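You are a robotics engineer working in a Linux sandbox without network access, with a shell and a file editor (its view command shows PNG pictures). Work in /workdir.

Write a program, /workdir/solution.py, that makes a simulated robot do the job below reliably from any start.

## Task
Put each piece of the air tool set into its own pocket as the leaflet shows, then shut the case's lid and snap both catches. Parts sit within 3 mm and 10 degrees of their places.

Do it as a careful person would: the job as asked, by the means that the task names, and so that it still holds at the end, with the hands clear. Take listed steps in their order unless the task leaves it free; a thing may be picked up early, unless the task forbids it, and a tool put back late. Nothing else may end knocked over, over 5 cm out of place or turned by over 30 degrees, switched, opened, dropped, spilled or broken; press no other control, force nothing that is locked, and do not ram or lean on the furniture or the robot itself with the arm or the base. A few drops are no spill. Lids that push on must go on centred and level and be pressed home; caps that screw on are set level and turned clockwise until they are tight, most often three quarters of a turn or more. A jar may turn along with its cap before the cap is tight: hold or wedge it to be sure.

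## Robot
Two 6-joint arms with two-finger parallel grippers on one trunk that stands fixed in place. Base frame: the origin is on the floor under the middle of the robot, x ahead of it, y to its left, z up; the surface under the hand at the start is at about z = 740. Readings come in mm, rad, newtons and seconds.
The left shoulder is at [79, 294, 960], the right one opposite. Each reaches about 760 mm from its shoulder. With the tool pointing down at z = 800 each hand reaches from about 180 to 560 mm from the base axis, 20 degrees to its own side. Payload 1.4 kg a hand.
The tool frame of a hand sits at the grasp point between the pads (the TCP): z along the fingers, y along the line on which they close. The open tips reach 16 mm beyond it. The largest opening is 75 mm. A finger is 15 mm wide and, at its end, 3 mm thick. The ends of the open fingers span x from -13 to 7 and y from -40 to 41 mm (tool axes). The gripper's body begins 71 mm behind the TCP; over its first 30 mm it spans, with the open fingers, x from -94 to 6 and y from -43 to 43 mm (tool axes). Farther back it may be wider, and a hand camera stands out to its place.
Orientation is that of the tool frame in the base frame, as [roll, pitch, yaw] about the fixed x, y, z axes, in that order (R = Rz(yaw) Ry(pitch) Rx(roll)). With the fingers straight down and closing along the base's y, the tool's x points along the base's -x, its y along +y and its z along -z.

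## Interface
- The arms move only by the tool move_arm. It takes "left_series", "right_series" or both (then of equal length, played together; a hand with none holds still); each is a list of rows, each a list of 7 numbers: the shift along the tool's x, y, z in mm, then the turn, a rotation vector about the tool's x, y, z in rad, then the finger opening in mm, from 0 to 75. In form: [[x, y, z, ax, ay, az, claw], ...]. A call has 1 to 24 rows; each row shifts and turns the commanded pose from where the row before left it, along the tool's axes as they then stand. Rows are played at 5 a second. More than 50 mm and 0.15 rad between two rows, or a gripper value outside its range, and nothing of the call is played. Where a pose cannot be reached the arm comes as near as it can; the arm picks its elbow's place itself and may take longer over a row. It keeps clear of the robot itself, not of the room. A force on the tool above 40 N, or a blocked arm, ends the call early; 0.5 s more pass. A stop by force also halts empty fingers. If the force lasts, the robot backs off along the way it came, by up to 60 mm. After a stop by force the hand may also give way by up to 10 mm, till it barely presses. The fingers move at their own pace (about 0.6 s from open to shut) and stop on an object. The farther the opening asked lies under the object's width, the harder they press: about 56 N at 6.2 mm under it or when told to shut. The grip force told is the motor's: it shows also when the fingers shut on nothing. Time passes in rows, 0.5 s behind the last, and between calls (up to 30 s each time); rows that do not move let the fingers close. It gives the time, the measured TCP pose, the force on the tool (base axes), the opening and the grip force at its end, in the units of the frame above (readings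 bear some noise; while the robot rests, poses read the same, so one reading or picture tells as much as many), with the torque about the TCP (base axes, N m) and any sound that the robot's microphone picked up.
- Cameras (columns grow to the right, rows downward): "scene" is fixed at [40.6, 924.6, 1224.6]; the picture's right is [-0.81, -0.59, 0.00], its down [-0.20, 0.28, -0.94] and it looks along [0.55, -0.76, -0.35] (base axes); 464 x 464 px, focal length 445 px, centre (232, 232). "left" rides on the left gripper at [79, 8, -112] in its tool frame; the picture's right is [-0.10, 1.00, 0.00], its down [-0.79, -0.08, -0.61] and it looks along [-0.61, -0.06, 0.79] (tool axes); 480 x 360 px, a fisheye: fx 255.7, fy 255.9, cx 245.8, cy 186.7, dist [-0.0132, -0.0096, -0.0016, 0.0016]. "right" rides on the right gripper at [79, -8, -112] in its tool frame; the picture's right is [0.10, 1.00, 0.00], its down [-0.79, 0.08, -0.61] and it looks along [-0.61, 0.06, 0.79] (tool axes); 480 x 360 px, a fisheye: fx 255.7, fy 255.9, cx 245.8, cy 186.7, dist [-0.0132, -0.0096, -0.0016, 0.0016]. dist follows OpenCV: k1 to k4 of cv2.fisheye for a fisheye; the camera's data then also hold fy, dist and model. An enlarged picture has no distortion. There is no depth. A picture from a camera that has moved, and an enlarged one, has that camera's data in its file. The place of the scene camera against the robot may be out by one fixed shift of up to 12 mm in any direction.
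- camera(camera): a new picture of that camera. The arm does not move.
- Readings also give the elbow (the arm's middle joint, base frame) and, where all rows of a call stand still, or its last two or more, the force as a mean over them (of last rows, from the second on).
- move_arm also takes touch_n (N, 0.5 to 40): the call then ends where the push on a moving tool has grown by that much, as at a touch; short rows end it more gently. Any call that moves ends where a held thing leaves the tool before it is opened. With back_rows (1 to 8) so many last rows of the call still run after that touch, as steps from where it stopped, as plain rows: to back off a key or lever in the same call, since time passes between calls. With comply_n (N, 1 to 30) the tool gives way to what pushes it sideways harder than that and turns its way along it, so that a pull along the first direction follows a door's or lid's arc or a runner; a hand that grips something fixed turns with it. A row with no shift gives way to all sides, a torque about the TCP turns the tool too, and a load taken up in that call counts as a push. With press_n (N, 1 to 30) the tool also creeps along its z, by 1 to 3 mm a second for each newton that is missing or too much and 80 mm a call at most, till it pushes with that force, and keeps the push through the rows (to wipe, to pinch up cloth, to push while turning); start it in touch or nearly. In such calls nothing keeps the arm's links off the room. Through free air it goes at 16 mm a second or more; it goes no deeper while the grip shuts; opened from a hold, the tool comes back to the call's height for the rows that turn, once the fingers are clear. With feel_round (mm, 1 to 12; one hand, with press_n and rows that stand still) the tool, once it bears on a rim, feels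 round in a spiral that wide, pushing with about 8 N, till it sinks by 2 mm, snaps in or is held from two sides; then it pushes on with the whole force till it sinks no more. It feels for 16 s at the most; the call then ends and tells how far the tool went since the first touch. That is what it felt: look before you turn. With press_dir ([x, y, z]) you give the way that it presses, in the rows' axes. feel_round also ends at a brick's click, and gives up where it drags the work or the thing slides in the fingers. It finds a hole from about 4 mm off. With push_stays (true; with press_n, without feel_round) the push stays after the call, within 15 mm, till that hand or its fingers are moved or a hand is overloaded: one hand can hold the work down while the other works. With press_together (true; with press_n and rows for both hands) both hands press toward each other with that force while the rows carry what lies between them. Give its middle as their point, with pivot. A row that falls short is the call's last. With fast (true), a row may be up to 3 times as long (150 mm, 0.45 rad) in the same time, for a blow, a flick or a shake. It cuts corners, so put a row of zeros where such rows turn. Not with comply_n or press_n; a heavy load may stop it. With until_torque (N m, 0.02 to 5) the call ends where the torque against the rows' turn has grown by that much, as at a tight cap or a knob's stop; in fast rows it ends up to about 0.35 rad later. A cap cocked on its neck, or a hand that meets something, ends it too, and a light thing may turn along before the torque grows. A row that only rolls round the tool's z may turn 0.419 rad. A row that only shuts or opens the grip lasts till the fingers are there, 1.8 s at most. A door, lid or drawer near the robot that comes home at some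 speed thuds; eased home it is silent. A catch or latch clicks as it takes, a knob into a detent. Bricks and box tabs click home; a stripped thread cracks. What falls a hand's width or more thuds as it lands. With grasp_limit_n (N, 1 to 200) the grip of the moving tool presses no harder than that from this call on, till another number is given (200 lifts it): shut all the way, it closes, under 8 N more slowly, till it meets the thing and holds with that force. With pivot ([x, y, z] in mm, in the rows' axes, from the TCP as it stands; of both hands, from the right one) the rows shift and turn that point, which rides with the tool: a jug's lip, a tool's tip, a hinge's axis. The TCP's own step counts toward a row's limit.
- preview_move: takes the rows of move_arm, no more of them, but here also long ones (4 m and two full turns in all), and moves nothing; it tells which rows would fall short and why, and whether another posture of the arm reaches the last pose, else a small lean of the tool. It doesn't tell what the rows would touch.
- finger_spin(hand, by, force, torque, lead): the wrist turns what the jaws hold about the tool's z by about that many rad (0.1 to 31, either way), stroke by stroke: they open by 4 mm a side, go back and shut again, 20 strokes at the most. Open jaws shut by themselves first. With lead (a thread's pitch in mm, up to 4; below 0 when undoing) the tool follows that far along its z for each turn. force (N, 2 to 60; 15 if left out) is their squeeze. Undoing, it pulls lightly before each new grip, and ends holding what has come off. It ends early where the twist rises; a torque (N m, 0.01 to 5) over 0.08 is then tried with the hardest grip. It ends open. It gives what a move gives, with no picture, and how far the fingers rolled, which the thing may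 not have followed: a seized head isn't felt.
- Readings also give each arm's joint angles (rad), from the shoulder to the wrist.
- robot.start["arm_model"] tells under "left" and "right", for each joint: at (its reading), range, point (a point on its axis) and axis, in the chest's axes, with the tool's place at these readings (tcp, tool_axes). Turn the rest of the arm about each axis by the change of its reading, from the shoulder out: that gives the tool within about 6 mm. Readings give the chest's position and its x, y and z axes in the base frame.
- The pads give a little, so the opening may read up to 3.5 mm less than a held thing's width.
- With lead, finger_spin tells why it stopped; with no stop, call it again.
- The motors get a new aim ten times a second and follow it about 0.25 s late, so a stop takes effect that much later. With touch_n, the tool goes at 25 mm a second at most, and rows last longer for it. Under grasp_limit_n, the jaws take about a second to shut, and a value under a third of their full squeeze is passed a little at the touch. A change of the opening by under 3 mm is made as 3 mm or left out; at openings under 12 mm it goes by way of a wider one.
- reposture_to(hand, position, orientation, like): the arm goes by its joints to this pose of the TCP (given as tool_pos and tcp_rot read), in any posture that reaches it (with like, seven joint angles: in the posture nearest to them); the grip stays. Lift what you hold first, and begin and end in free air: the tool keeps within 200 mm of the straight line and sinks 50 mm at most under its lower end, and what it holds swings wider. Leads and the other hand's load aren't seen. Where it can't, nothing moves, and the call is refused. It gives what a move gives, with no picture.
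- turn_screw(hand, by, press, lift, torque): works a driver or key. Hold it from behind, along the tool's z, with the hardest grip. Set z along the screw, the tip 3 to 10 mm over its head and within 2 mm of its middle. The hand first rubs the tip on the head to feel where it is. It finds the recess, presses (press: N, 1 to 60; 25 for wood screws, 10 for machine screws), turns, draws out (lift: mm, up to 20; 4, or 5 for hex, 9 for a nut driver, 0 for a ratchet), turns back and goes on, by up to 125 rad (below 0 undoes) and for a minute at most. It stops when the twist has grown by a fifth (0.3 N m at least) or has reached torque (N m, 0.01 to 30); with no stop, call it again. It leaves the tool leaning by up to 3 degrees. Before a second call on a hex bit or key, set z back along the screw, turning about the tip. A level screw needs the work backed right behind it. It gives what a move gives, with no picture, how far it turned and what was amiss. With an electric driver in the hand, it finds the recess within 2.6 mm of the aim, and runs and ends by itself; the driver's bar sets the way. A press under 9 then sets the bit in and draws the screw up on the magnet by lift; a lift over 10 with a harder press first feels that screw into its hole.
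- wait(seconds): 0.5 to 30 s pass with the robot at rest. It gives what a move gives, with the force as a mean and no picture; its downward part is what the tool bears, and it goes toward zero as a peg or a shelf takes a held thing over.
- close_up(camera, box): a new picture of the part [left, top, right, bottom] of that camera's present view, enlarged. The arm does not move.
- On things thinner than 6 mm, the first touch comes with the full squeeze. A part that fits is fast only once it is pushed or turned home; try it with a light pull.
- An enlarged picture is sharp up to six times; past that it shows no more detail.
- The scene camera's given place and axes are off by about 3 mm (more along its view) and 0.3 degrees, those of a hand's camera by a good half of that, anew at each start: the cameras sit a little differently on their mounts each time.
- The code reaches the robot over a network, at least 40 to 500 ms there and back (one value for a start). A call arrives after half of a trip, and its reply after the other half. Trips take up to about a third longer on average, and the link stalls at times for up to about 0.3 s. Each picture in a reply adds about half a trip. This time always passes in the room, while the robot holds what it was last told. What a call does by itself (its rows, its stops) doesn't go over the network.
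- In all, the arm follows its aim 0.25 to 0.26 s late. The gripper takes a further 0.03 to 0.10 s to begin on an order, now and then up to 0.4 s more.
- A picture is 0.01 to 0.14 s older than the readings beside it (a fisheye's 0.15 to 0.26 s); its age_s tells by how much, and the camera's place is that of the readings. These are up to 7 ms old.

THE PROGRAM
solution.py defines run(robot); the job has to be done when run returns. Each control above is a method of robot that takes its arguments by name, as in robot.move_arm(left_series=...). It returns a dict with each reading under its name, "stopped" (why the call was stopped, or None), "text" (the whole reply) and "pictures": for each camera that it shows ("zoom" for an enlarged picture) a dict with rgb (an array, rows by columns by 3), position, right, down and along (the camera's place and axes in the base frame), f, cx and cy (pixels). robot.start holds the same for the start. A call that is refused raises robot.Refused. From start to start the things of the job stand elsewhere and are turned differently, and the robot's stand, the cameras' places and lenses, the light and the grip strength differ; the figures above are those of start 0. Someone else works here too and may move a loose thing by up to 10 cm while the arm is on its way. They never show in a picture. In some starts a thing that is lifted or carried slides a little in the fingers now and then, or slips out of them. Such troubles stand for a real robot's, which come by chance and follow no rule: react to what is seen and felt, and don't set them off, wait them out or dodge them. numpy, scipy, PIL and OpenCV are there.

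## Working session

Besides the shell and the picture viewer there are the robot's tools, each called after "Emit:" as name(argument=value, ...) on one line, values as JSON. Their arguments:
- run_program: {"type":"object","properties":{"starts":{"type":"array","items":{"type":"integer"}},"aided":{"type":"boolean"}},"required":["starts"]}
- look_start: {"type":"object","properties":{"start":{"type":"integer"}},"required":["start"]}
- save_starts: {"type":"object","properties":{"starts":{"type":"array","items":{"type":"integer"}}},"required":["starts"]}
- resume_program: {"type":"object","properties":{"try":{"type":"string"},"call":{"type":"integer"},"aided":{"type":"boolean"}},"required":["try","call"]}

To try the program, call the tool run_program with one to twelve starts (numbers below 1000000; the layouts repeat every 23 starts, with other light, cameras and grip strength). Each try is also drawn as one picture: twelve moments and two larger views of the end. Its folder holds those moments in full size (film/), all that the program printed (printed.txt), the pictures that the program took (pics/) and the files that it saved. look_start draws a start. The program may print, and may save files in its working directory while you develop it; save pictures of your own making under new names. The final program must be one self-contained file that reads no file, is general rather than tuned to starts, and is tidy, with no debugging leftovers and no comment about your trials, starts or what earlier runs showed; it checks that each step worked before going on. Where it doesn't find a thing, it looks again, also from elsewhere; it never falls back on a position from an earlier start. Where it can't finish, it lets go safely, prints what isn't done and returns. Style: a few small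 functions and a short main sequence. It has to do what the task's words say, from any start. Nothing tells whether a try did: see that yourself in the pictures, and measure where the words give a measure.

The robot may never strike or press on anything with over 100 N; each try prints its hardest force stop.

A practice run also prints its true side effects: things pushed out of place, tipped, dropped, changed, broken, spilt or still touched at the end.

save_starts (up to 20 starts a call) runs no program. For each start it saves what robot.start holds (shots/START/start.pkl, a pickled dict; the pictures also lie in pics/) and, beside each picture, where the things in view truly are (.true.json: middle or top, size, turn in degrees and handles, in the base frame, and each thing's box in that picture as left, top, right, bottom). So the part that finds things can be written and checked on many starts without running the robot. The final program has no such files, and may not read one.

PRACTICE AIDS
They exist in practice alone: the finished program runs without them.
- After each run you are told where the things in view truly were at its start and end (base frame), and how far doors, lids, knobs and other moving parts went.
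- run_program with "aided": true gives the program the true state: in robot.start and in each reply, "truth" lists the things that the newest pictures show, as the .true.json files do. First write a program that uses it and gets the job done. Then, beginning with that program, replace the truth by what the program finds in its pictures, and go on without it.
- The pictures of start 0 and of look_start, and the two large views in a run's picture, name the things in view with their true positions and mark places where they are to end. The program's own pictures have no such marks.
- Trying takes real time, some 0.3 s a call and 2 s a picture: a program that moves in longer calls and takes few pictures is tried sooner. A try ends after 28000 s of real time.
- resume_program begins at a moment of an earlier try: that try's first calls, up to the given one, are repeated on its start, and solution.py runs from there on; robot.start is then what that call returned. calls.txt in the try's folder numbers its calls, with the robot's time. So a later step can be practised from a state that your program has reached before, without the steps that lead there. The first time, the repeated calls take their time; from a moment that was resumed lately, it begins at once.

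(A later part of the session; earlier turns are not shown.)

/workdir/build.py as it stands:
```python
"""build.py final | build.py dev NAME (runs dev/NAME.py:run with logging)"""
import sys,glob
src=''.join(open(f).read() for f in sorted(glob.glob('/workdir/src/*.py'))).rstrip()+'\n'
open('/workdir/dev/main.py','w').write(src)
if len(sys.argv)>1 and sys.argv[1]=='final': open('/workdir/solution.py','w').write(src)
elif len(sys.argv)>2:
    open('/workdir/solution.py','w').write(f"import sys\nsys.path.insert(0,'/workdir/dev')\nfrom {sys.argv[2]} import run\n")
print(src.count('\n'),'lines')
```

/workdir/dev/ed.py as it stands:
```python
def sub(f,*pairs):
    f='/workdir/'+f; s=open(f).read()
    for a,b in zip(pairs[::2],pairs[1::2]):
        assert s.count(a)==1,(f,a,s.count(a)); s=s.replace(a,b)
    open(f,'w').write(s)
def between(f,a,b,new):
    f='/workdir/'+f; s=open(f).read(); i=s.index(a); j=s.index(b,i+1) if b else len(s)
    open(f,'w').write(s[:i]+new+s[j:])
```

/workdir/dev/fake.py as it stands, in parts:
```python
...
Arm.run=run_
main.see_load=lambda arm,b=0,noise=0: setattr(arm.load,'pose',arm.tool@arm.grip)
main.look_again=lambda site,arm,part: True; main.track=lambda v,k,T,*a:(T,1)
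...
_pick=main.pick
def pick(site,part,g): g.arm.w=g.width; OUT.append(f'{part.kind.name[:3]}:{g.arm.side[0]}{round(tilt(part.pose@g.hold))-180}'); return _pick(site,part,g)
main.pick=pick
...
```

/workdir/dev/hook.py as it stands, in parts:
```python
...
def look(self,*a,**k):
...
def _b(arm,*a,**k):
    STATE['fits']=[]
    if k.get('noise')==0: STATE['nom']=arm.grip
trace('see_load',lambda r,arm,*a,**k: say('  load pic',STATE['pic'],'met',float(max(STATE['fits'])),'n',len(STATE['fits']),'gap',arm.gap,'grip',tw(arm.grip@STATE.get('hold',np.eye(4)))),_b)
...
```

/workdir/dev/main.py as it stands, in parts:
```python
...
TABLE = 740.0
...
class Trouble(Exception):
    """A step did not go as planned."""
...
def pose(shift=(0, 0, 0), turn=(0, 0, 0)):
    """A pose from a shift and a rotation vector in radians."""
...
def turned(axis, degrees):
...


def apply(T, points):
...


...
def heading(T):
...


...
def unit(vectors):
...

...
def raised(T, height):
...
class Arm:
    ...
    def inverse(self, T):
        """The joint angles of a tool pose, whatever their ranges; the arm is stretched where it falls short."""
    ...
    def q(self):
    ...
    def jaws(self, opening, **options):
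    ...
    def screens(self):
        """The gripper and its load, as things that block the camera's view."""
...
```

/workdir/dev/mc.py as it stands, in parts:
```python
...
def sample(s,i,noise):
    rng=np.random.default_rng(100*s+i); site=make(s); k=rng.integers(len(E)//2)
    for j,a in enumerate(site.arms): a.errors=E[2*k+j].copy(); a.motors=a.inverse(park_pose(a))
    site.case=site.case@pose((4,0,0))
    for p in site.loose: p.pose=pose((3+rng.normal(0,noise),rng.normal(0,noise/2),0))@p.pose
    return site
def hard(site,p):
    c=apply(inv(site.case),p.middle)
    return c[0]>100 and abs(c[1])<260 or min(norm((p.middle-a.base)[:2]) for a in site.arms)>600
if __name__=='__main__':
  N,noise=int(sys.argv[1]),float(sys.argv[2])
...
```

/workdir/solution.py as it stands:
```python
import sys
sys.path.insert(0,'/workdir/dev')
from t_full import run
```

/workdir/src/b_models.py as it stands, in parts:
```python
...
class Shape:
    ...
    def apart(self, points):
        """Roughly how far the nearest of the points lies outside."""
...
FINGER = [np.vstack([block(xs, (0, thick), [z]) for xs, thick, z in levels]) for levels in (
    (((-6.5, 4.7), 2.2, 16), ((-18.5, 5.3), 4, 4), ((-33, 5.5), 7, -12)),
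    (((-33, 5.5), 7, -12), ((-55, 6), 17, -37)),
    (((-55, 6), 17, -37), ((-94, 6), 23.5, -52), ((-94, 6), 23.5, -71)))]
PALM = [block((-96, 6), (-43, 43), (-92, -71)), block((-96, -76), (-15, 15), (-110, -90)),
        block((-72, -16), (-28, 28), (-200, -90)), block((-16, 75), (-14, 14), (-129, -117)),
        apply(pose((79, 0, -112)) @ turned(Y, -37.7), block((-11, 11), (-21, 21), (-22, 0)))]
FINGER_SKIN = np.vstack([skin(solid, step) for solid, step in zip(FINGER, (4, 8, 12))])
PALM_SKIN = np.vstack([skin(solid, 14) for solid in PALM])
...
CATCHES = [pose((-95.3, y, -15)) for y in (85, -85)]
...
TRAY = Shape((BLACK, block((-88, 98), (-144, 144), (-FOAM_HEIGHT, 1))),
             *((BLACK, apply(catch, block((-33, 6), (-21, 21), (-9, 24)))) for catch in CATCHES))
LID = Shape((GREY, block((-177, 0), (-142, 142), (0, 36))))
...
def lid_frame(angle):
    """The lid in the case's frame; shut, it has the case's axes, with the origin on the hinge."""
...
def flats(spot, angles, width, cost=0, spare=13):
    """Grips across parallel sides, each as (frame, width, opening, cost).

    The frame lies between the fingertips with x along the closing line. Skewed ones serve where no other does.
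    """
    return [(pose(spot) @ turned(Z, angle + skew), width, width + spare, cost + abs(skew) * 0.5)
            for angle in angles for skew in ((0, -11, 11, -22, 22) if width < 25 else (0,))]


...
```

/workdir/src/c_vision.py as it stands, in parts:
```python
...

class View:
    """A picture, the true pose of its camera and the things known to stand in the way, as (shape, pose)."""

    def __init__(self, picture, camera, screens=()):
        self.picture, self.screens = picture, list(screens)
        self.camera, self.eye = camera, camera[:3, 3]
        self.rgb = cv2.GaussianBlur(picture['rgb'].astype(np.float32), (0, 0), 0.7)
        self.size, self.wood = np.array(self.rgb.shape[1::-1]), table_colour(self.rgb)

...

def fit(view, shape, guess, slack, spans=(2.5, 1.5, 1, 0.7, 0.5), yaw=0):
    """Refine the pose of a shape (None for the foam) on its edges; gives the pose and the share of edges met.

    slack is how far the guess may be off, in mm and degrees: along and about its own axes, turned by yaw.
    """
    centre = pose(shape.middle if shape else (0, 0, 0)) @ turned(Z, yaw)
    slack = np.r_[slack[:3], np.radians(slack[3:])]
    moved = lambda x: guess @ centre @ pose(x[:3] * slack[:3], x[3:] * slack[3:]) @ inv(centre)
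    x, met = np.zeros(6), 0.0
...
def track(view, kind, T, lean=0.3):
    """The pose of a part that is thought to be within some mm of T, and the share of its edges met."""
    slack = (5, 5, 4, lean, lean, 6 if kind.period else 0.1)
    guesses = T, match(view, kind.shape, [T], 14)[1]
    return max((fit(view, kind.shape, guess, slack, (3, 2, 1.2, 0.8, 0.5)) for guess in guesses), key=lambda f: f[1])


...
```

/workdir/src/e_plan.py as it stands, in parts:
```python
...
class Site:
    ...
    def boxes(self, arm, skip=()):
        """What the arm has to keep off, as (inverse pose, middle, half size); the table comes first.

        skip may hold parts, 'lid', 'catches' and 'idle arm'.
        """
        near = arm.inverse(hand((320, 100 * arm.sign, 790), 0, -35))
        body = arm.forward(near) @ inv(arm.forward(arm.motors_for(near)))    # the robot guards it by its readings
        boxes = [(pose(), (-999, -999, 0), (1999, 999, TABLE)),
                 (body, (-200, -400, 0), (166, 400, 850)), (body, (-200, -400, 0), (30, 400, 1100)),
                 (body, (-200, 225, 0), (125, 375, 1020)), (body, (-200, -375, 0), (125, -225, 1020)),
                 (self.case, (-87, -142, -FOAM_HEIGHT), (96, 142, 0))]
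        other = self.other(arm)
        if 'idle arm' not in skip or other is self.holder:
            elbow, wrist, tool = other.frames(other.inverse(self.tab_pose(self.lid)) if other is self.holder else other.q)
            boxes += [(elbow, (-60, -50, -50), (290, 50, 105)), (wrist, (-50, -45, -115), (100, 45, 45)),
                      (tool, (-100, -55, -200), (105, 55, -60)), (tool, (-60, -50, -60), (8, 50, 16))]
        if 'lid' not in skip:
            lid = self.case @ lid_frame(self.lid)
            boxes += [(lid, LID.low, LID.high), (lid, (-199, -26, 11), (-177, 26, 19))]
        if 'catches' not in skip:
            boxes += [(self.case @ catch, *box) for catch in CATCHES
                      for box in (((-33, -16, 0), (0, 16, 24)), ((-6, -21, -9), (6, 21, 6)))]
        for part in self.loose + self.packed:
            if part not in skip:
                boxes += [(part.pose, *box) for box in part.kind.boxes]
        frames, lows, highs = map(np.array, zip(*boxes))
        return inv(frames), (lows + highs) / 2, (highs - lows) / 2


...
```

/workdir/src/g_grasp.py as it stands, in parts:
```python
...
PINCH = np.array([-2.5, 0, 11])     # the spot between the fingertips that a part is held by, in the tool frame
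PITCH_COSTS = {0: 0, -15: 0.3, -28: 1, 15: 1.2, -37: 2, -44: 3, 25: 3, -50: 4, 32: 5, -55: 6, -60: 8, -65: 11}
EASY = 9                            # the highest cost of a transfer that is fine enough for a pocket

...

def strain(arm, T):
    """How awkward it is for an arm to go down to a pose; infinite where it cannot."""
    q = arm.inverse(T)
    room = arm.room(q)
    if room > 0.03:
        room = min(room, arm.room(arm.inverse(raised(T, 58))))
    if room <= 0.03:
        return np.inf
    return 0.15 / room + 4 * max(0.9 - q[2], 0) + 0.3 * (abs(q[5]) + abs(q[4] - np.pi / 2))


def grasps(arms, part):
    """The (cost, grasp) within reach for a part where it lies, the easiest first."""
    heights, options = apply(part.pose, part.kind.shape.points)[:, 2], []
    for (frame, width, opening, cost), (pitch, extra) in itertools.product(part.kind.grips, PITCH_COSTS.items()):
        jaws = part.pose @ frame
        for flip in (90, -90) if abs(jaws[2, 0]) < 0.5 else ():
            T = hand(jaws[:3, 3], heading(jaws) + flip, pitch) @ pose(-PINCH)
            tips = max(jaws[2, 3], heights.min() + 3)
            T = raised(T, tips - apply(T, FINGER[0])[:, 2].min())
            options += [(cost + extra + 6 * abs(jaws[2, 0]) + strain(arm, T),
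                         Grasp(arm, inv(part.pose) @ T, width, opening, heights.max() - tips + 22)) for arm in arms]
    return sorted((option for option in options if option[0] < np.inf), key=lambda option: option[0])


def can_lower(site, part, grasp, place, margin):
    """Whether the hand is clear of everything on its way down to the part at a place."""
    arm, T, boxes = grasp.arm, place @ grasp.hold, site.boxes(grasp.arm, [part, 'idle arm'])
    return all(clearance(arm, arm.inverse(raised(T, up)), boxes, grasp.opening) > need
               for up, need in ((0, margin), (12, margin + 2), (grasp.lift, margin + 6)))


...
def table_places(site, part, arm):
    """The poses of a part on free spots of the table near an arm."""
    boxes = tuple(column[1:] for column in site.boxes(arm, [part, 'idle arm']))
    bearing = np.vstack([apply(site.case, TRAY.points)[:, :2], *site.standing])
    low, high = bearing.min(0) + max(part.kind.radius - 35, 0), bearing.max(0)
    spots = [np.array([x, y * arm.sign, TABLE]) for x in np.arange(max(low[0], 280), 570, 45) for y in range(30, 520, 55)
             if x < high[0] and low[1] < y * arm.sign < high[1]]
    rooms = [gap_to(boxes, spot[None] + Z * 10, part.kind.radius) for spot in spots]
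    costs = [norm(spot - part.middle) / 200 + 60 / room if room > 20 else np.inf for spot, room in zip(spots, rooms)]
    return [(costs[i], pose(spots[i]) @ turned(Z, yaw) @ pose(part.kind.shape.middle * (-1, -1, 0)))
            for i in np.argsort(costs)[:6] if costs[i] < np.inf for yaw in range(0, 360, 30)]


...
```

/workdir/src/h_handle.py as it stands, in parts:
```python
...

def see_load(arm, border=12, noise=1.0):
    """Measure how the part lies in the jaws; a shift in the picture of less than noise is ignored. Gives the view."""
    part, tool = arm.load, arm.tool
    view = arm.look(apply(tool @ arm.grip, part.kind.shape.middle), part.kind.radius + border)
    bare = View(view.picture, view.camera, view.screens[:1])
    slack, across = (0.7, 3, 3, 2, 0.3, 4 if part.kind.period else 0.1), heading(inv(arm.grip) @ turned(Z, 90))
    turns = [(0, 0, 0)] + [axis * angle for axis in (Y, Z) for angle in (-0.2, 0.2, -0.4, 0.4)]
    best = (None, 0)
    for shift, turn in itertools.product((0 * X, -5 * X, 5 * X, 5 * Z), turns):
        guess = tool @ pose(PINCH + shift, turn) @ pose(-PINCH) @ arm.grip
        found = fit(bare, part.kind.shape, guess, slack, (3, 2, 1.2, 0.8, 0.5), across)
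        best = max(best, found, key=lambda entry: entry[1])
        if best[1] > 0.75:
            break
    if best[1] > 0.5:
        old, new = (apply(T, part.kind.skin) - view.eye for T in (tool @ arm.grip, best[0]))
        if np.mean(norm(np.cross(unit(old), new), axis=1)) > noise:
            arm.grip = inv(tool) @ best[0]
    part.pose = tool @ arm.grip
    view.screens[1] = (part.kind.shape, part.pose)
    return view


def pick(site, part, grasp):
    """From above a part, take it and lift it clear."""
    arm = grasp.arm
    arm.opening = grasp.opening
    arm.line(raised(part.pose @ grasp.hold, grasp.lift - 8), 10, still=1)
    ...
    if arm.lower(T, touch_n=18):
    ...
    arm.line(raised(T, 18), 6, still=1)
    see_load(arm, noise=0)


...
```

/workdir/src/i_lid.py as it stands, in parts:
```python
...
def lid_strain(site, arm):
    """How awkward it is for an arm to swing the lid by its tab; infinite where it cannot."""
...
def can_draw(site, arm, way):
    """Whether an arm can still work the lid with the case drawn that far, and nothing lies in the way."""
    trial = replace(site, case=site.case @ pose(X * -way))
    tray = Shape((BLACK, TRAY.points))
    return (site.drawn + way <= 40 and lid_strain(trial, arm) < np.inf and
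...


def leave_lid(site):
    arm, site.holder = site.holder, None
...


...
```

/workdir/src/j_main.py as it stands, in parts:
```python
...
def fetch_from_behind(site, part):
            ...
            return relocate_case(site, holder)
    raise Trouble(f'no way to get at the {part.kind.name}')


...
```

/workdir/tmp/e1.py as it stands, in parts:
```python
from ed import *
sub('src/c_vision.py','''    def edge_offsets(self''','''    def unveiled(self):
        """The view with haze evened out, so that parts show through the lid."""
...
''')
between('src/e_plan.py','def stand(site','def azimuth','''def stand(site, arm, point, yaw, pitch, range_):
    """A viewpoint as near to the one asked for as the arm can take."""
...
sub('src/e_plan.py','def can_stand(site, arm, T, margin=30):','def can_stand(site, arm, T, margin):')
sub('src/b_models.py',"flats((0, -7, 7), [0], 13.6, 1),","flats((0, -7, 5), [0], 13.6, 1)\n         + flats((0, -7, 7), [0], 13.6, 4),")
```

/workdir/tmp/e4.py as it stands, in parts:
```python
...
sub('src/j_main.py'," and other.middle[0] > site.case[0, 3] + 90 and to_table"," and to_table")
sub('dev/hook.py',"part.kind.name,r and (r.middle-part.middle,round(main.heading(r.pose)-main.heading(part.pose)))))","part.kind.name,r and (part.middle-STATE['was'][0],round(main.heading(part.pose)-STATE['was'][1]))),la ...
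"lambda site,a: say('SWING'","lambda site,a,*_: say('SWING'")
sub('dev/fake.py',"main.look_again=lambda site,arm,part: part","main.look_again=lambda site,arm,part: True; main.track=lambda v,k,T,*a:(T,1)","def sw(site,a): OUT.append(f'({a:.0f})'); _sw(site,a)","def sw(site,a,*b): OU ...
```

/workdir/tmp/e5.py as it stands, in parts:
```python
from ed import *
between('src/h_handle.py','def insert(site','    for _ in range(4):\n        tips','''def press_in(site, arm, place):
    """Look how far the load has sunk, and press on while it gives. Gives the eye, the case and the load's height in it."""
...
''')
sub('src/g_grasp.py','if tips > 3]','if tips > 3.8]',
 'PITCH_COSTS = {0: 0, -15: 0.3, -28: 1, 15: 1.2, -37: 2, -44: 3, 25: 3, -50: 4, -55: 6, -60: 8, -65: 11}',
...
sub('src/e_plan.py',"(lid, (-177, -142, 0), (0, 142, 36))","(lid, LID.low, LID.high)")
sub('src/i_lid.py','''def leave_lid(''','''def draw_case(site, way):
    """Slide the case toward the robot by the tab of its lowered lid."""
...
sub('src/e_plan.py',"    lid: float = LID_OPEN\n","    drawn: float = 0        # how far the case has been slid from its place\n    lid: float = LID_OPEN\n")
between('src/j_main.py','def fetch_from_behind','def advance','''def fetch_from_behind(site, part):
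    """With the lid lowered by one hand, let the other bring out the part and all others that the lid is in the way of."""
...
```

```bash
cd /workdir; cat > tmp/e2.py <<'E'
from ed import *
sub('src/g_grasp.py',"PITCH_COSTS = {0: 0, -15: 0.3, -28: 1, 15: 1.2, -37: 2, -44: 3, 25: 3, -50: 4, 32: 5, -55: 6, -60: 8, -65: 11}",
"""PITCH_COSTS = {0: 0, -15: 0.3, -28: 1, 15: 1.2, -37: 2, -44: 3, 25: 3, -50: 4, 32: 5,
               **{pitch: -0.5 * pitch - 21.5 for pitch in np.arange(-53, -67, -1.5)}}""")
between('src/g_grasp.py','def strain','def grasps','''def strain(arm, T):
    """How awkward it is for an arm to go down to a pose; infinite where it cannot."""
    belly = np.min(BULK @ T[2, :3]) + T[2, 3] - TABLE
    if belly < 0.5 or arm.room(q := arm.inverse(T)) < 0.03:
        return np.inf
    room = min(arm.room(q), arm.room(arm.inverse(raised(T, 58))))
    posture = 4 * max(0.9 - q[2], 0) + 0.3 * (abs(q[5]) + abs(q[4] - np.pi / 2))
    return 0.15 / room + posture + max(9 - belly, 0) if room > 0.03 else np.inf


''')
sub('src/g_grasp.py',"site.boxes(grasp.arm, [part, 'idle arm'])\n    return all","site.boxes(grasp.arm, [part, 'idle arm', 'table'])\n    return all",
"boxes = tuple(column[1:] for column in site.boxes(arm, [part, 'idle arm']))","boxes = site.boxes(arm, [part, 'idle arm', 'table'])")
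sub('src/b_models.py',"FINGER_SKIN = np.vstack","BULK = np.vstack([*PALM, FINGER[2] + Y * 30, -(FINGER[2] + Y * 30) * (-1, 1, -1)])\nFINGER_SKIN = np.vstack")
sub('src/e_plan.py',"""(inverse pose, middle, half size); the table comes first.

        skip may hold parts, 'lid', 'catches' and 'idle arm'.
        \"\"\"""","""(inverse pose, middle, half size). skip may hold parts, 'table' and 'idle arm'.\"\"\"""",
"""        boxes = [(pose(), (-999, -999, 0), (1999, 999, TABLE)),
                 (body, (-200, -400, 0), (166, 400, 850)), (body, (-200, -400, 0), (30, 400, 1100)),""",
"""        lid, other = self.case @ lid_frame(self.lid), self.other(arm)
        boxes = [(body, (-200, -400, 0), (166, 400, 850)), (body, (-200, -400, 0), (30, 400, 1100)),""",
"""(96, 142, 0))]
        other = self.other(arm)
""","""(96, 142, 0)),
                 (lid, LID.low, LID.high), (lid, (-199, -26, 11), (-177, 26, 19))]
        boxes += [(self.case @ catch, *box) for catch in CATCHES
                  for box in (((-33, -16, 0), (0, 16, 24)), ((-6, -21, -9), (6, 21, 6)))]
        if 'table' not in skip:
            boxes += [(pose(), (-999, -999, 0), (1999, 999, TABLE))]
""")
between('src/e_plan.py',"        if 'lid' not in skip","        for part in self.loose + self.packed","")
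between('src/i_lid.py',"    trial = replace(site, case=site.case @ pose(X * -way))\n    tray","def leave_lid",'''    cases = [site.case @ pose(X * -step) for step in range(way, 0, -10)]
    return not way or (site.drawn + way <= 40 and lid_strain(replace(site, case=cases[0]), arm) < np.inf and all(
        TRAY.apart(apply(inv(case) @ part.pose, part.kind.skin)) > 3 for case in cases for part in site.loose))


''')
between('src/h_handle.py',"def see_load","def pick",'''def regrip_fits(view, arm):
    """Fits of the load to a picture, from ever wilder guesses of how it may have shifted and turned in the jaws."""
    kind, across = arm.load.kind, heading(inv(arm.grip) @ turned(Z, 90))
    turns = [(0, 0, 0)] + [axis * angle for axis in (Y, Z) for angle in (-0.2, 0.2, -0.4, 0.4)]
    for shift, turn in itertools.product((0 * X, -5 * X, 5 * X, 5 * Z), turns):
        guess = arm.tool @ pose(PINCH + shift, turn) @ pose(-PINCH) @ arm.grip
        yield fit(view, kind.shape, guess, (0.7, 3, 3, 2, 0.3, 4 if kind.period else 0.1), SPANS, across)


def see_load(arm, border=12, fresh=False):
    """Measure how the part lies in the jaws. Gives the view. A grip that is not fresh is kept unless it shows wrong."""
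    part, shape, held, met = arm.load, arm.load.kind.shape, arm.tool @ arm.grip, 0
    view = arm.look(apply(held, shape.middle), part.kind.radius + border)
    bare = View(view.picture, view.camera, view.screens[:1])
    if not fresh:
        met = fit(bare, shape, held, [0.12] * 6, (1, 0.5))[1]
        slid = fit(bare, shape, held, (0.12, 0.12, 3, 2, 0.3, 0.3), SPANS, heading(inv(arm.grip) @ turned(Z, 90)))
        held, met = slid if slid[1] > met + 0.12 else (held, met)
    if met < 0.6:
        met = max(met + 0.2, 0.5)
        for found in regrip_fits(bare, arm):
            held, met = max((held, met), found, key=lambda entry: entry[1])
            if found[1] > 0.75:
                break
    part.pose, arm.grip = held, inv(arm.tool) @ held
    view.screens[1] = (shape, held)
    return view


''')
sub('src/h_handle.py',"see_load(arm, noise=0)","see_load(arm, fresh=True)")
sub('src/c_vision.py',"def fit(view, shape, guess, slack, spans=(2.5, 1.5, 1, 0.7, 0.5), yaw=0):","def fit(view, shape, guess, slack, spans=(2.5, 1.5, 1, 0.7, 0.5), yaw=0):",
"fit(view, kind.shape, guess, slack, (3, 2, 1.2, 0.8, 0.5)) for","fit(view, kind.shape, guess, slack, SPANS) for",
"class View:","SPANS = 3, 2, 1.2, 0.8, 0.5     # how far a fit looks for edges, round by round\n\n\nclass View:")
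sub('src/j_main.py',"""    raise Trouble(f'no way to get at the {part.kind.name}')""","""    shoulder = min((arm.base for arm in site.arms), key=lambda base: norm(base - part.middle))
    part.pose = pose(6 * unit((shoulder - part.middle) * (1, 1, 0))) @ part.pose    # from close by it may look nearer""")
sub('dev/fake.py',"lambda arm,b=0,noise=0:","lambda arm,b=0,fresh=0:")
sub('dev/hook.py',"k.get('noise')==0","k.get('fresh')")
sub('dev/mc.py',"if __name__","""def la(site,arm,part):
    part.pose=getattr(part,'true',part.pose); return True
main.look_again=la
if __name__""","@p.pose\n    return site","@p.pose; p.true=p.pose\n    return site")
E
./py tmp/e2.py; python3 build.py dev t_full; grep -n "'lid'\|'catches'" src/*.py;  ./py dev/mc.py 6 4 14 19 13 > tmp/mc1.txt & ./py dev/mc.py 6 4  21 1 > tmp/mc2.txt; wait; cat tmp/mc1.txt tmp/mc2.txt
```

```text
1581 lines
14 ['L', 'L', 'L', 'L', 'L', 'L']
19 ['L', 'L', 'L', 'L', 'LD20', 'L']
13 ['ok', 'ok', 'ok', 'ok', 'ok', 'ok']
21 ['L', 'L', 'F:not be brought to its pocket', 'L', 'L', 'F:not be brought to its pocket']
1 ['L', 'L', 'LD20', 'LD20', 'L', 'L']
```

```bash
cd /workdir; cat > tmp/e3.py <<'E'
from ed import *
sub('src/b_models.py',"for skew in ((0, -11, 11, -22, 22) if width < 25 else (0,))]","for skew in (0, -11, 11, -22, 22)[:5 if width < 25 else 3]]")
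E
./py tmp/e3.py; python3 build.py dev t_full; V=1 ./py dev/mc.py 6 4 21 | cut -c1-200
```

```text
1581 lines
21 0 11 str:l-56>(528,140) str:l-15 ste:r0 ste:r0 ste:r-44 hex:r-15 LIDl (15) hex:r-37>(528,-360) (108) hex:r-15 qui:r0 qui:r-56>(528,-470) qui:r-15
21 1 11 str:l-56>(528,140) str:l-15 ste:r0 ste:r0 ste:r-37 hex:r-15 LIDl (15) hex:r-37>(528,-360) (108) hex:r-15 qui:r0 qui:r-56>(528,-470) qui:r-15
21 2 12 LIDr (15) str:l-50>(528,140) (108) str:l-15 ste:r0 ste:r0 ste:r-44 hex:r-15 LIDl (15) hex:r-37>(528,-360) (108) hex:r-15 qui:r-56 qui:r0
21 3 7 str:l-56>(528,140) str:l-15 ste:r-15 ste:r0 ste:r-37 hex:r-15 LIDl (15) hex:r-37>(528,-360) (108) hex:r-15 qui:r-54 qui:r0
21 4 7 str:l-54>(528,140) str:l-15 ste:r0 ste:r0 ste:r-44 hex:r-15 LIDl (15) hex:r-37>(528,-360) (108) hex:r-15 qui:r-54 qui:r0
21 5 13 LIDr (15) str:l-50>(348,85) (108) str:l-15 ste:r0 ste:r0 ste:r-44 hex:r-15 LIDl (15) hex:r-37>(528,-360) (108) hex:r-15 qui:r-54 qui:r0
21 ['L', 'L', 'LL', 'L', 'L', 'LL']
```

Emit:
run_program(starts=[1,13,14,16,19,21], aided=true)

```text
start 1: the program ran to its end; ended at 873 s after 295 calls; force stops 0; side effects: none; picture: runs/030_start1/film.png
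truly, at the start (base frame, mm): blow gun middle [652.0, 335.0, 751.0], turned 128.0 degrees; dial gauge middle [663.0, -10.0, 752.0], turned -78.0 degrees; thread tape roll middle [521.0, -217.0, 749.0], turned -163.0 degrees; tire chuck middle [369.0, 268.0, 749.0], turned -107.0 degrees; quick coupler middle [625.0, -122.0, 762.0], turned 101.0 degrees; hex reducer middle [561.0, -404.0, 755.0], turned -12.0 degrees; quick coupler middle [622.0, -395.0, 762.0], turned -26.0 degrees; hex reducer middle [346.0, -238.0, 755.0], turned 37.0 degrees; steel nipple middle [605.0, -195.0, 760.0], turned -5.0 degrees; steel nipple middle [354.0, 47.0, 760.0], turned 75.0 degrees; steel nipple middle [373.0, -100.0, 760.0], turned -105.0 degrees; tee connector middle [652.0, 494.0, 748.0], turned -143.0 degrees; elbow connector middle [446.0, 402.0, 748.0], turned -1.0 degrees; straight connector middle [492.0, 334.0, 748.0], turned -88.0 degrees; left case catch middle [396.0, 135.0, 757.0], turned to 60.0 degrees (shut 0.0, open 60.0); air tool case middle [502.0, 50.0, 752.0], turned -90.0 degrees
truly, at the end (base frame, mm): blow gun middle [533.0, 114.0, 766.0], turned -89.0 degrees; dial gauge middle [663.0, -10.0, 752.0], turned -78.0 degrees; thread tape roll middle [550.0, -52.0, 767.0], turned -138.0 degrees; tire chuck middle [441.0, 121.0, 768.0], turned -90.0 degrees; quick coupler middle [625.0, -122.0, 762.0], turned 101.0 degrees; hex reducer middle [561.0, -404.0, 755.0], turned -12.0 degrees; quick coupler middle [622.0, -395.0, 762.0], turned -26.0 degrees; hex reducer middle [346.0, -238.0, 755.0], turned 37.0 degrees; steel nipple middle [459.0, 47.0, 774.0], turned 29.0 degrees; steel nipple middle [477.0, 17.0, 774.0], turned 31.0 degrees; steel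 nipple middle [440.0, 16.0, 774.0], turned -91.0 degrees; tee connector middle [520.0, 91.0, 767.0], turned -90.0 degrees; elbow connector middle [477.0, 86.0, 767.0], turned -90.0 degrees; straight connector middle [471.0, 147.0, 768.0], turned -90.0 degrees; clear case lid middle [499.0, 50.0, 792.0], turned to -0.0 degrees (shut 0.0, open 108.0); left case catch middle [393.0, 134.0, 757.0], turned to 60.0 degrees (shut 0.0, open 60.0)
truly, parts that move: left case catch turns from 0 (shut) to 60 (open) degrees: 60 at the start, 60 to 60 on the way, 60 at the end; right case catch turns from 0 (shut) to 60 (open) degrees: 60 at the start, 60 to 60 on the way, 60 at the end; clear case lid turns from 0 (shut) to 108 (open) degrees: 108 at the start, -0 to 108 on the way, -0 at the end
>> Setback: an arm was stopped: stopped in row 10 (left hand): the held thing left the tool; the commanded pose is now the measured one.
>> Setback: the jaws missed the tab of the lid.
>> Setback: the dial gauge cannot be brought to its pocket.
>> Setback: the dial gauge cannot be brought to its pocket.
>> Setback: the dial gauge cannot be brought to its pocket.
>> Setback: the dial gauge cannot be brought to its pocket.
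main.Trouble: too many setbacks
real 970.30 cpu 482.34 calls 295 pics 114

start 13: the program ran to its end; ended at 1039 s after 439 calls; force stops 0; side effects: none; picture: runs/030_start13/film.png
truly, at the start (base frame, mm): blow gun middle [700.0, 273.0, 751.0], turned 144.0 degrees; dial gauge middle [469.0, -226.0, 752.0], turned -9.0 degrees; thread tape roll middle [623.0, -481.0, 749.0], turned 123.0 degrees; tire chuck middle [441.0, 254.0, 749.0], turned -129.0 degrees; quick coupler middle [448.0, -357.0, 762.0], turned -140.0 degrees; hex reducer middle [612.0, -200.0, 755.0], turned -118.0 degrees; quick coupler middle [553.0, -248.0, 762.0], turned 87.0 degrees; hex reducer middle [433.0, -460.0, 755.0], turned -176.0 degrees; steel nipple middle [578.0, -356.0, 760.0], turned -57.0 degrees; steel nipple middle [718.0, -228.0, 760.0], turned -136.0 degrees; steel nipple middle [701.0, -374.0, 760.0], turned -174.0 degrees; tee connector middle [574.0, 215.0, 748.0], turned 45.0 degrees; elbow connector middle [531.0, 306.0, 748.0], turned -85.0 degrees; straight connector middle [476.0, 365.0, 748.0], turned 33.0 degrees
truly, at the end (base frame, mm): blow gun middle [576.0, 62.0, 766.0], turned -88.0 degrees; dial gauge middle [586.0, -41.0, 766.0], turned -88.0 degrees; thread tape roll middle [600.0, -102.0, 767.0], turned 164.0 degrees; tire chuck middle [486.0, 66.0, 768.0], turned -87.0 degrees; quick coupler middle [542.0, -115.0, 770.0], turned -119.0 degrees; hex reducer middle [494.0, -78.0, 772.0], turned -148.0 degrees; quick coupler middle [495.0, -118.0, 770.0], turned 107.0 degrees; hex reducer middle [541.0, -76.0, 772.0], turned 152.0 degrees; steel nipple middle [487.0, -39.0, 774.0], turned -29.0 degrees; steel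 nipple middle [505.0, -7.0, 774.0], turned -86.0 degrees; steel nipple middle [525.0, -37.0, 774.0], turned -142.0 degrees; tee connector middle [566.0, 38.0, 767.0], turned -88.0 degrees; elbow connector middle [524.0, 32.0, 767.0], turned -87.0 degrees; straight connector middle [516.0, 93.0, 768.0], turned 93.0 degrees
truly, parts that move: left case catch turns from 0 (shut) to 60 (open) degrees: 60 at the start, 0.1 to 60 on the way, 0.1 at the end; right case catch turns from 0 (shut) to 60 (open) degrees: 60 at the start, -0 to 60 on the way, -0 at the end; clear case lid turns from 0 (shut) to 108 (open) degrees: 108 at the start, -0 to 108 on the way, -0 at the end
>> Setback: the case is not where it was.
real 797.85 cpu 175.57 calls 439 pics 166

start 14: the program ran to its end; ended at 1538 s after 703 calls; force stops 0; side effects: kit reducer on the floor; kit gun is still touched; picture: runs/030_start14/film.png
truly, at the start (base frame, mm): blow gun middle [579.0, 314.0, 751.0], turned 63.0 degrees; dial gauge middle [639.0, -84.0, 752.0], turned -153.0 degrees; thread tape roll middle [412.0, -430.0, 749.0], turned -147.0 degrees; tire chuck middle [310.0, 354.0, 749.0], turned -95.0 degrees; quick coupler middle [477.0, -158.0, 762.0], turned -91.0 degrees; hex reducer middle [295.0, 128.0, 755.0], turned -114.0 degrees; quick coupler middle [649.0, -208.0, 762.0], turned -14.0 degrees; hex reducer middle [539.0, -292.0, 755.0], turned 32.0 degrees; steel nipple middle [787.0, -264.0, 760.0], turned 129.0 degrees; steel nipple middle [505.0, -355.0, 760.0], turned 37.0 degrees; steel nipple middle [338.0, -183.0, 760.0], turned 103.0 degrees; tee connector middle [435.0, 422.0, 748.0], turned 59.0 degrees; elbow connector middle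 [530.0, 457.0, 748.0], turned -12.0 degrees; straight connector middle [428.0, 256.0, 748.0], turned -38.0 degrees; left case catch middle [346.0, 135.0, 757.0], turned to 60.0 degrees (shut 0.0, open 60.0); air tool case middle [452.0, 50.0, 752.0], turned -90.0 degrees
truly, at the end (base frame, mm): blow gun middle [432.0, 134.0, 795.0], turned -77.0 degrees; dial gauge middle [639.0, -84.0, 752.0], turned -153.0 degrees; thread tape roll middle [412.0, -430.0, 749.0], turned -147.0 degrees; tire chuck middle [350.0, 123.0, 771.0], turned -80.0 degrees; quick coupler middle [477.0, -158.0, 762.0], turned -91.0 degrees; hex reducer middle [-691.0, 433.0, 15.0], turned 27.0 degrees; quick coupler middle [649.0, -208.0, 762.0], turned -14.0 degrees; hex reducer middle [539.0, -292.0, 755.0], turned 32.0 degrees; steel nipple middle [787.0, -264.0, 760.0], turned 129.0 degrees; steel nipple middle [505.0, -355.0, 760.0], turned 37.0 degrees; steel nipple middle [338.0, -183.0, 760.0], turned 103.0 degrees; tee connector middle [433.0, 108.0, 767.0], turned -77.0 degrees; elbow connector middle [393.0, 70.0, 772.0], turned -62.0 degrees; straight connector middle [449.0, 150.0, 763.0], turned -180.0 degrees; air tool case middle [422.0, 62.0, 752.0], turned -76.0 degrees; left case catch middle [300.0, 119.0, 758.0], turned to 54.7 degrees (shut 0.0, open 60.0)
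truly, parts that move: left case catch turns from 0 (shut) to 60 (open) degrees: 60 at the start, 53.7 to 60 on the way, 54.7 at the end; right case catch turns from 0 (shut) to 60 (open) degrees: 60 at the start, 60 to 60 on the way, 60 at the end; clear case lid turns from 0 (shut) to 108 (open) degrees: 108 at the start, 108 to 108 on the way, 108 at the end
>> Setback: the tire chuck cannot be brought to its pocket.
>> Setback: the case is not where it was.
>> Setback: the case is not where it was.
>> Setback: the blow gun does not go into its pocket.
>> Setback: the blow gun does not go into its pocket.
>> Setback: the blow gun does not go into its pocket.
>> Setback: the blow gun does not go into its pocket.
>> Setback: the blow gun does not go into its pocket.
main.Trouble: too many setbacks
real 1232.04 cpu 231.60 calls 703 pics 290

start 16: the program ran to its end; ended at 965 s after 459 calls; force stops 0; side effects: none; picture: runs/030_start16/film.png
truly, at the start (base frame, mm): blow gun middle [447.0, 197.0, 751.0], turned -3.0 degrees; dial gauge middle [460.0, -558.0, 752.0], turned 124.0 degrees; thread tape roll middle [312.0, -264.0, 749.0], turned -40.0 degrees; tire chuck middle [310.0, 255.0, 749.0], turned -83.0 degrees; quick coupler middle [368.0, -403.0, 762.0], turned 86.0 degrees; hex reducer middle [405.0, -248.0, 755.0], turned -69.0 degrees; quick coupler middle [255.0, -507.0, 762.0], turned 24.0 degrees; hex reducer middle [471.0, -296.0, 755.0], turned 158.0 degrees; steel nipple middle [260.0, -189.0, 760.0], turned 35.0 degrees; steel nipple middle [243.0, -343.0, 760.0], turned 51.0 degrees; steel nipple middle [460.0, -468.0, 760.0], turned -52.0 degrees; tee connector middle [634.0, 265.0, 748.0], turned 165.0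 degrees; elbow connector middle [550.0, -98.0, 748.0], turned -101.0 degrees; straight connector middle [262.0, 162.0, 748.0], turned 177.0 degrees; left case catch middle [296.0, 35.0, 757.0], turned to 60.0 degrees (shut 0.0, open 60.0); right case catch middle [296.0, -135.0, 757.0], turned to 60.0 degrees (shut 0.0, open 60.0)
truly, at the end (base frame, mm): blow gun middle [434.0, 12.0, 766.0], turned -92.0 degrees; dial gauge middle [439.0, -90.0, 766.0], turned -91.0 degrees; thread tape roll middle [451.0, -153.0, 767.0], turned 60.0 degrees; tire chuck middle [343.0, 23.0, 768.0], turned -91.0 degrees; quick coupler middle [392.0, -163.0, 770.0], turned 125.0 degrees; hex reducer middle [346.0, -124.0, 772.0], turned -90.0 degrees; quick coupler middle [345.0, -164.0, 770.0], turned 83.0 degrees; hex reducer middle [392.0, -123.0, 772.0], turned 150.0 degrees; steel nipple middle [341.0, -84.0, 774.0], turned 30.0 degrees; steel nipple middle [379.0, -84.0, 774.0], turned 150.0 degrees; steel nipple middle [360.0, -53.0, 774.0], turned 31.0 degrees; tee connector middle [425.0, -11.0, 767.0], turned -90.0 degrees; elbow connector middle [378.0, -14.0, 767.0], turned -90.0 degrees; straight connector middle [376.0, 48.0, 768.0], turned 90.0 degrees; right case catch middle [309.0, -136.0, 764.0], turned to -0.0 degrees (shut 0.0, open 60.0)
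truly, parts that move: left case catch turns from 0 (shut) to 60 (open) degrees: 60 at the start, 0.1 to 60 on the way, 0.1 at the end; right case catch turns from 0 (shut) to 60 (open) degrees: 60 at the start, -0 to 60 on the way, -0 at the end; clear case lid turns from 0 (shut) to 108 (open) degrees: 108 at the start, -0 to 108 on the way, -0 at the end
real 717.91 cpu 142.75 calls 459 pics 160

start 19: the program ran to its end; ended at 1448 s after 840 calls; force stops 0; side effects: none; picture: runs/030_start19/film.png
truly, at the start (base frame, mm): blow gun middle [671.0, 312.0, 751.0], turned -102.0 degrees; dial gauge middle [727.0, -107.0, 752.0], turned -19.0 degrees; thread tape roll middle [599.0, -257.0, 749.0], turned 152.0 degrees; tire chuck middle [465.0, 335.0, 749.0], turned -99.0 degrees; quick coupler middle [428.0, -299.0, 762.0], turned 84.0 degrees; hex reducer middle [421.0, 12.0, 755.0], turned -112.0 degrees; quick coupler middle [492.0, -426.0, 762.0], turned 145.0 degrees; hex reducer middle [482.0, -290.0, 755.0], turned -138.0 degrees; steel nipple middle [419.0, -175.0, 760.0], turned -147.0 degrees; steel nipple middle [676.0, -189.0, 760.0], turned 16.0 degrees; steel nipple middle [580.0, -365.0, 760.0], turned -3.0 degrees; tee connector middle [442.0, 203.0, 748.0], turned -112.0 degrees; elbow connector middle [526.0, 299.0, 748.0], turned -150.0 degrees; straight connector middle [567.0, 374.0, 748.0], turned 86.0 degrees; right case catch middle [446.0, -85.0, 757.0], turned to 60.0 degrees (shut 0.0, open 60.0)
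truly, at the end (base frame, mm): blow gun middle [584.0, 63.0, 766.0], turned -90.0 degrees; dial gauge middle [574.0, -221.0, 752.0], turned 67.0 degrees; thread tape roll middle [602.0, -101.0, 767.0], turned 178.0 degrees; tire chuck middle [494.0, 73.0, 768.0], turned -90.0 degrees; quick coupler middle [428.0, -299.0, 762.0], turned 84.0 degrees; hex reducer middle [421.0, 12.0, 755.0], turned -112.0 degrees; quick coupler middle [492.0, -426.0, 762.0], turned 145.0 degrees; hex reducer middle [482.0, -290.0, 755.0], turned -138.0 degrees; steel nipple middle [492.0, -33.0, 774.0], turned -89.0 degrees; steel nipple middle [511.0, -2.0, 774.0], turned 26.0 degrees; steel nipple middle [530.0, -32.0, 774.0], turned 32.0 degrees; tee connector middle [574.0, 42.0, 767.0], turned -90.0 degrees; elbow connector middle [530.0, 35.0, 767.0], turned -90.0 degrees; straight connector middle [523.0, 97.0, 767.0], turned 92.0 degrees; right case catch middle [446.0, -85.0, 757.0], turned to 60.0 degrees (shut 0.0, open 60.0); air tool case middle [552.0, 0.0, 752.0], turned -90.0 degrees
truly, parts that move: right case catch turns from 0 (shut) to 60 (open) degrees: 60 at the start, 60 to 60 on the way, 60 at the end; left case catch turns from 0 (shut) to 60 (open) degrees: 60 at the start, 60 to 60 on the way, 60 at the end; clear case lid turns from 0 (shut) to 108 (open) degrees: 108 at the start, 27.9 to 108 on the way, 108 at the end
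>> Setback: the blow gun does not go into its pocket.
>> Setback: the dial gauge slipped out of the jaws.
>> Setback: the dial gauge cannot be brought to its pocket.
>> Setback: the dial gauge cannot be brought to its pocket.
>> Setback: the dial gauge cannot be brought to its pocket.
>> Setback: the dial gauge cannot be brought to its pocket.
>> Setback: the dial gauge cannot be brought to its pocket.
main.Trouble: too many setbacks
real 1182.60 cpu 296.23 calls 840 pics 461

start 21: the program ran to its end; ended at 491 s after 223 calls; force stops 0; side effects: kit chuck is still touched; picture: runs/030_start21/film.png
truly, at the start (base frame, mm): blow gun middle [627.0, 319.0, 751.0], turned 39.0 degrees; dial gauge middle [564.0, -380.0, 752.0], turned 11.0 degrees; thread tape roll middle [502.0, -550.0, 749.0], turned -69.0 degrees; tire chuck middle [494.0, 192.0, 749.0], turned -128.0 degrees; quick coupler middle [760.0, -381.0, 762.0], turned 101.0 degrees; hex reducer middle [348.0, -230.0, 755.0], turned 43.0 degrees; quick coupler middle [373.0, -450.0, 762.0], turned 120.0 degrees; hex reducer middle [669.0, -199.0, 755.0], turned 35.0 degrees; steel nipple middle [399.0, -339.0, 760.0], turned -82.0 degrees; steel nipple middle [424.0, -414.0, 760.0], turned -174.0 degrees; steel nipple middle [693.0, -323.0, 760.0], turned -83.0 degrees; tee connector middle [405.0, 152.0, 748.0], turned 33.0 degrees; elbow connector middle [421.0, 289.0, 748.0], turned -1.0 degrees; straight connector middle [690.0, 82.0, 748.0], turned 96.0 degrees; left case catch middle [396.0, -15.0, 757.0], turned to 60.0 degrees (shut 0.0, open 60.0); air tool case middle [501.0, -100.0, 752.0], turned -90.0 degrees
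truly, at the end (base frame, mm): blow gun middle [627.0, 319.0, 751.0], turned 39.0 degrees; dial gauge middle [564.0, -380.0, 752.0], turned 11.0 degrees; thread tape roll middle [502.0, -550.0, 749.0], turned -69.0 degrees; tire chuck middle [421.0, -130.0, 970.0], turned -156.0 degrees; quick coupler middle [760.0, -381.0, 762.0], turned 101.0 degrees; hex reducer middle [348.0, -230.0, 755.0], turned 43.0 degrees; quick coupler middle [373.0, -450.0, 762.0], turned 120.0 degrees; hex reducer middle [669.0, -199.0, 755.0], turned 35.0 degrees; steel nipple middle [399.0, -339.0, 760.0], turned -82.0 degrees; steel nipple middle [424.0, -414.0, 760.0], turned -174.0 degrees; steel nipple middle [693.0, -323.0, 760.0], turned -83.0 degrees; tee connector middle [524.0, -61.0, 767.0], turned -90.0 degrees; elbow connector middle [478.0, -65.0, 767.0], turned -90.0 degrees; straight connector middle [476.0, -2.0, 767.0], turned 91.0 degrees; right case catch middle [396.0, -185.0, 757.0], turned to 60.0 degrees (shut 0.0, open 60.0); air tool case middle [502.0, -100.0, 752.0], turned -90.0 degrees
truly, parts that move: left case catch turns from 0 (shut) to 60 (open) degrees: 60 at the start, 60 to 60 on the way, 60 at the end; right case catch turns from 0 (shut) to 60 (open) degrees: 60 at the start, 60 to 60 on the way, 60 at the end; clear case lid turns from 0 (shut) to 108 (open) degrees: 108 at the start, 13.6 to 108 on the way, 108 at the end
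>> Setback: no place to put the tire chuck down.
>> Setback: no place to put the tire chuck down.
>> Setback: no place to put the tire chuck down.
>> Setback: no place to put the tire chuck down.
>> Setback: no place to put the tire chuck down.
>> Setback: no place to put the tire chuck down.
main.Trouble: too many setbacks
real 475.94 cpu 126.55 calls 223 pics 87
```

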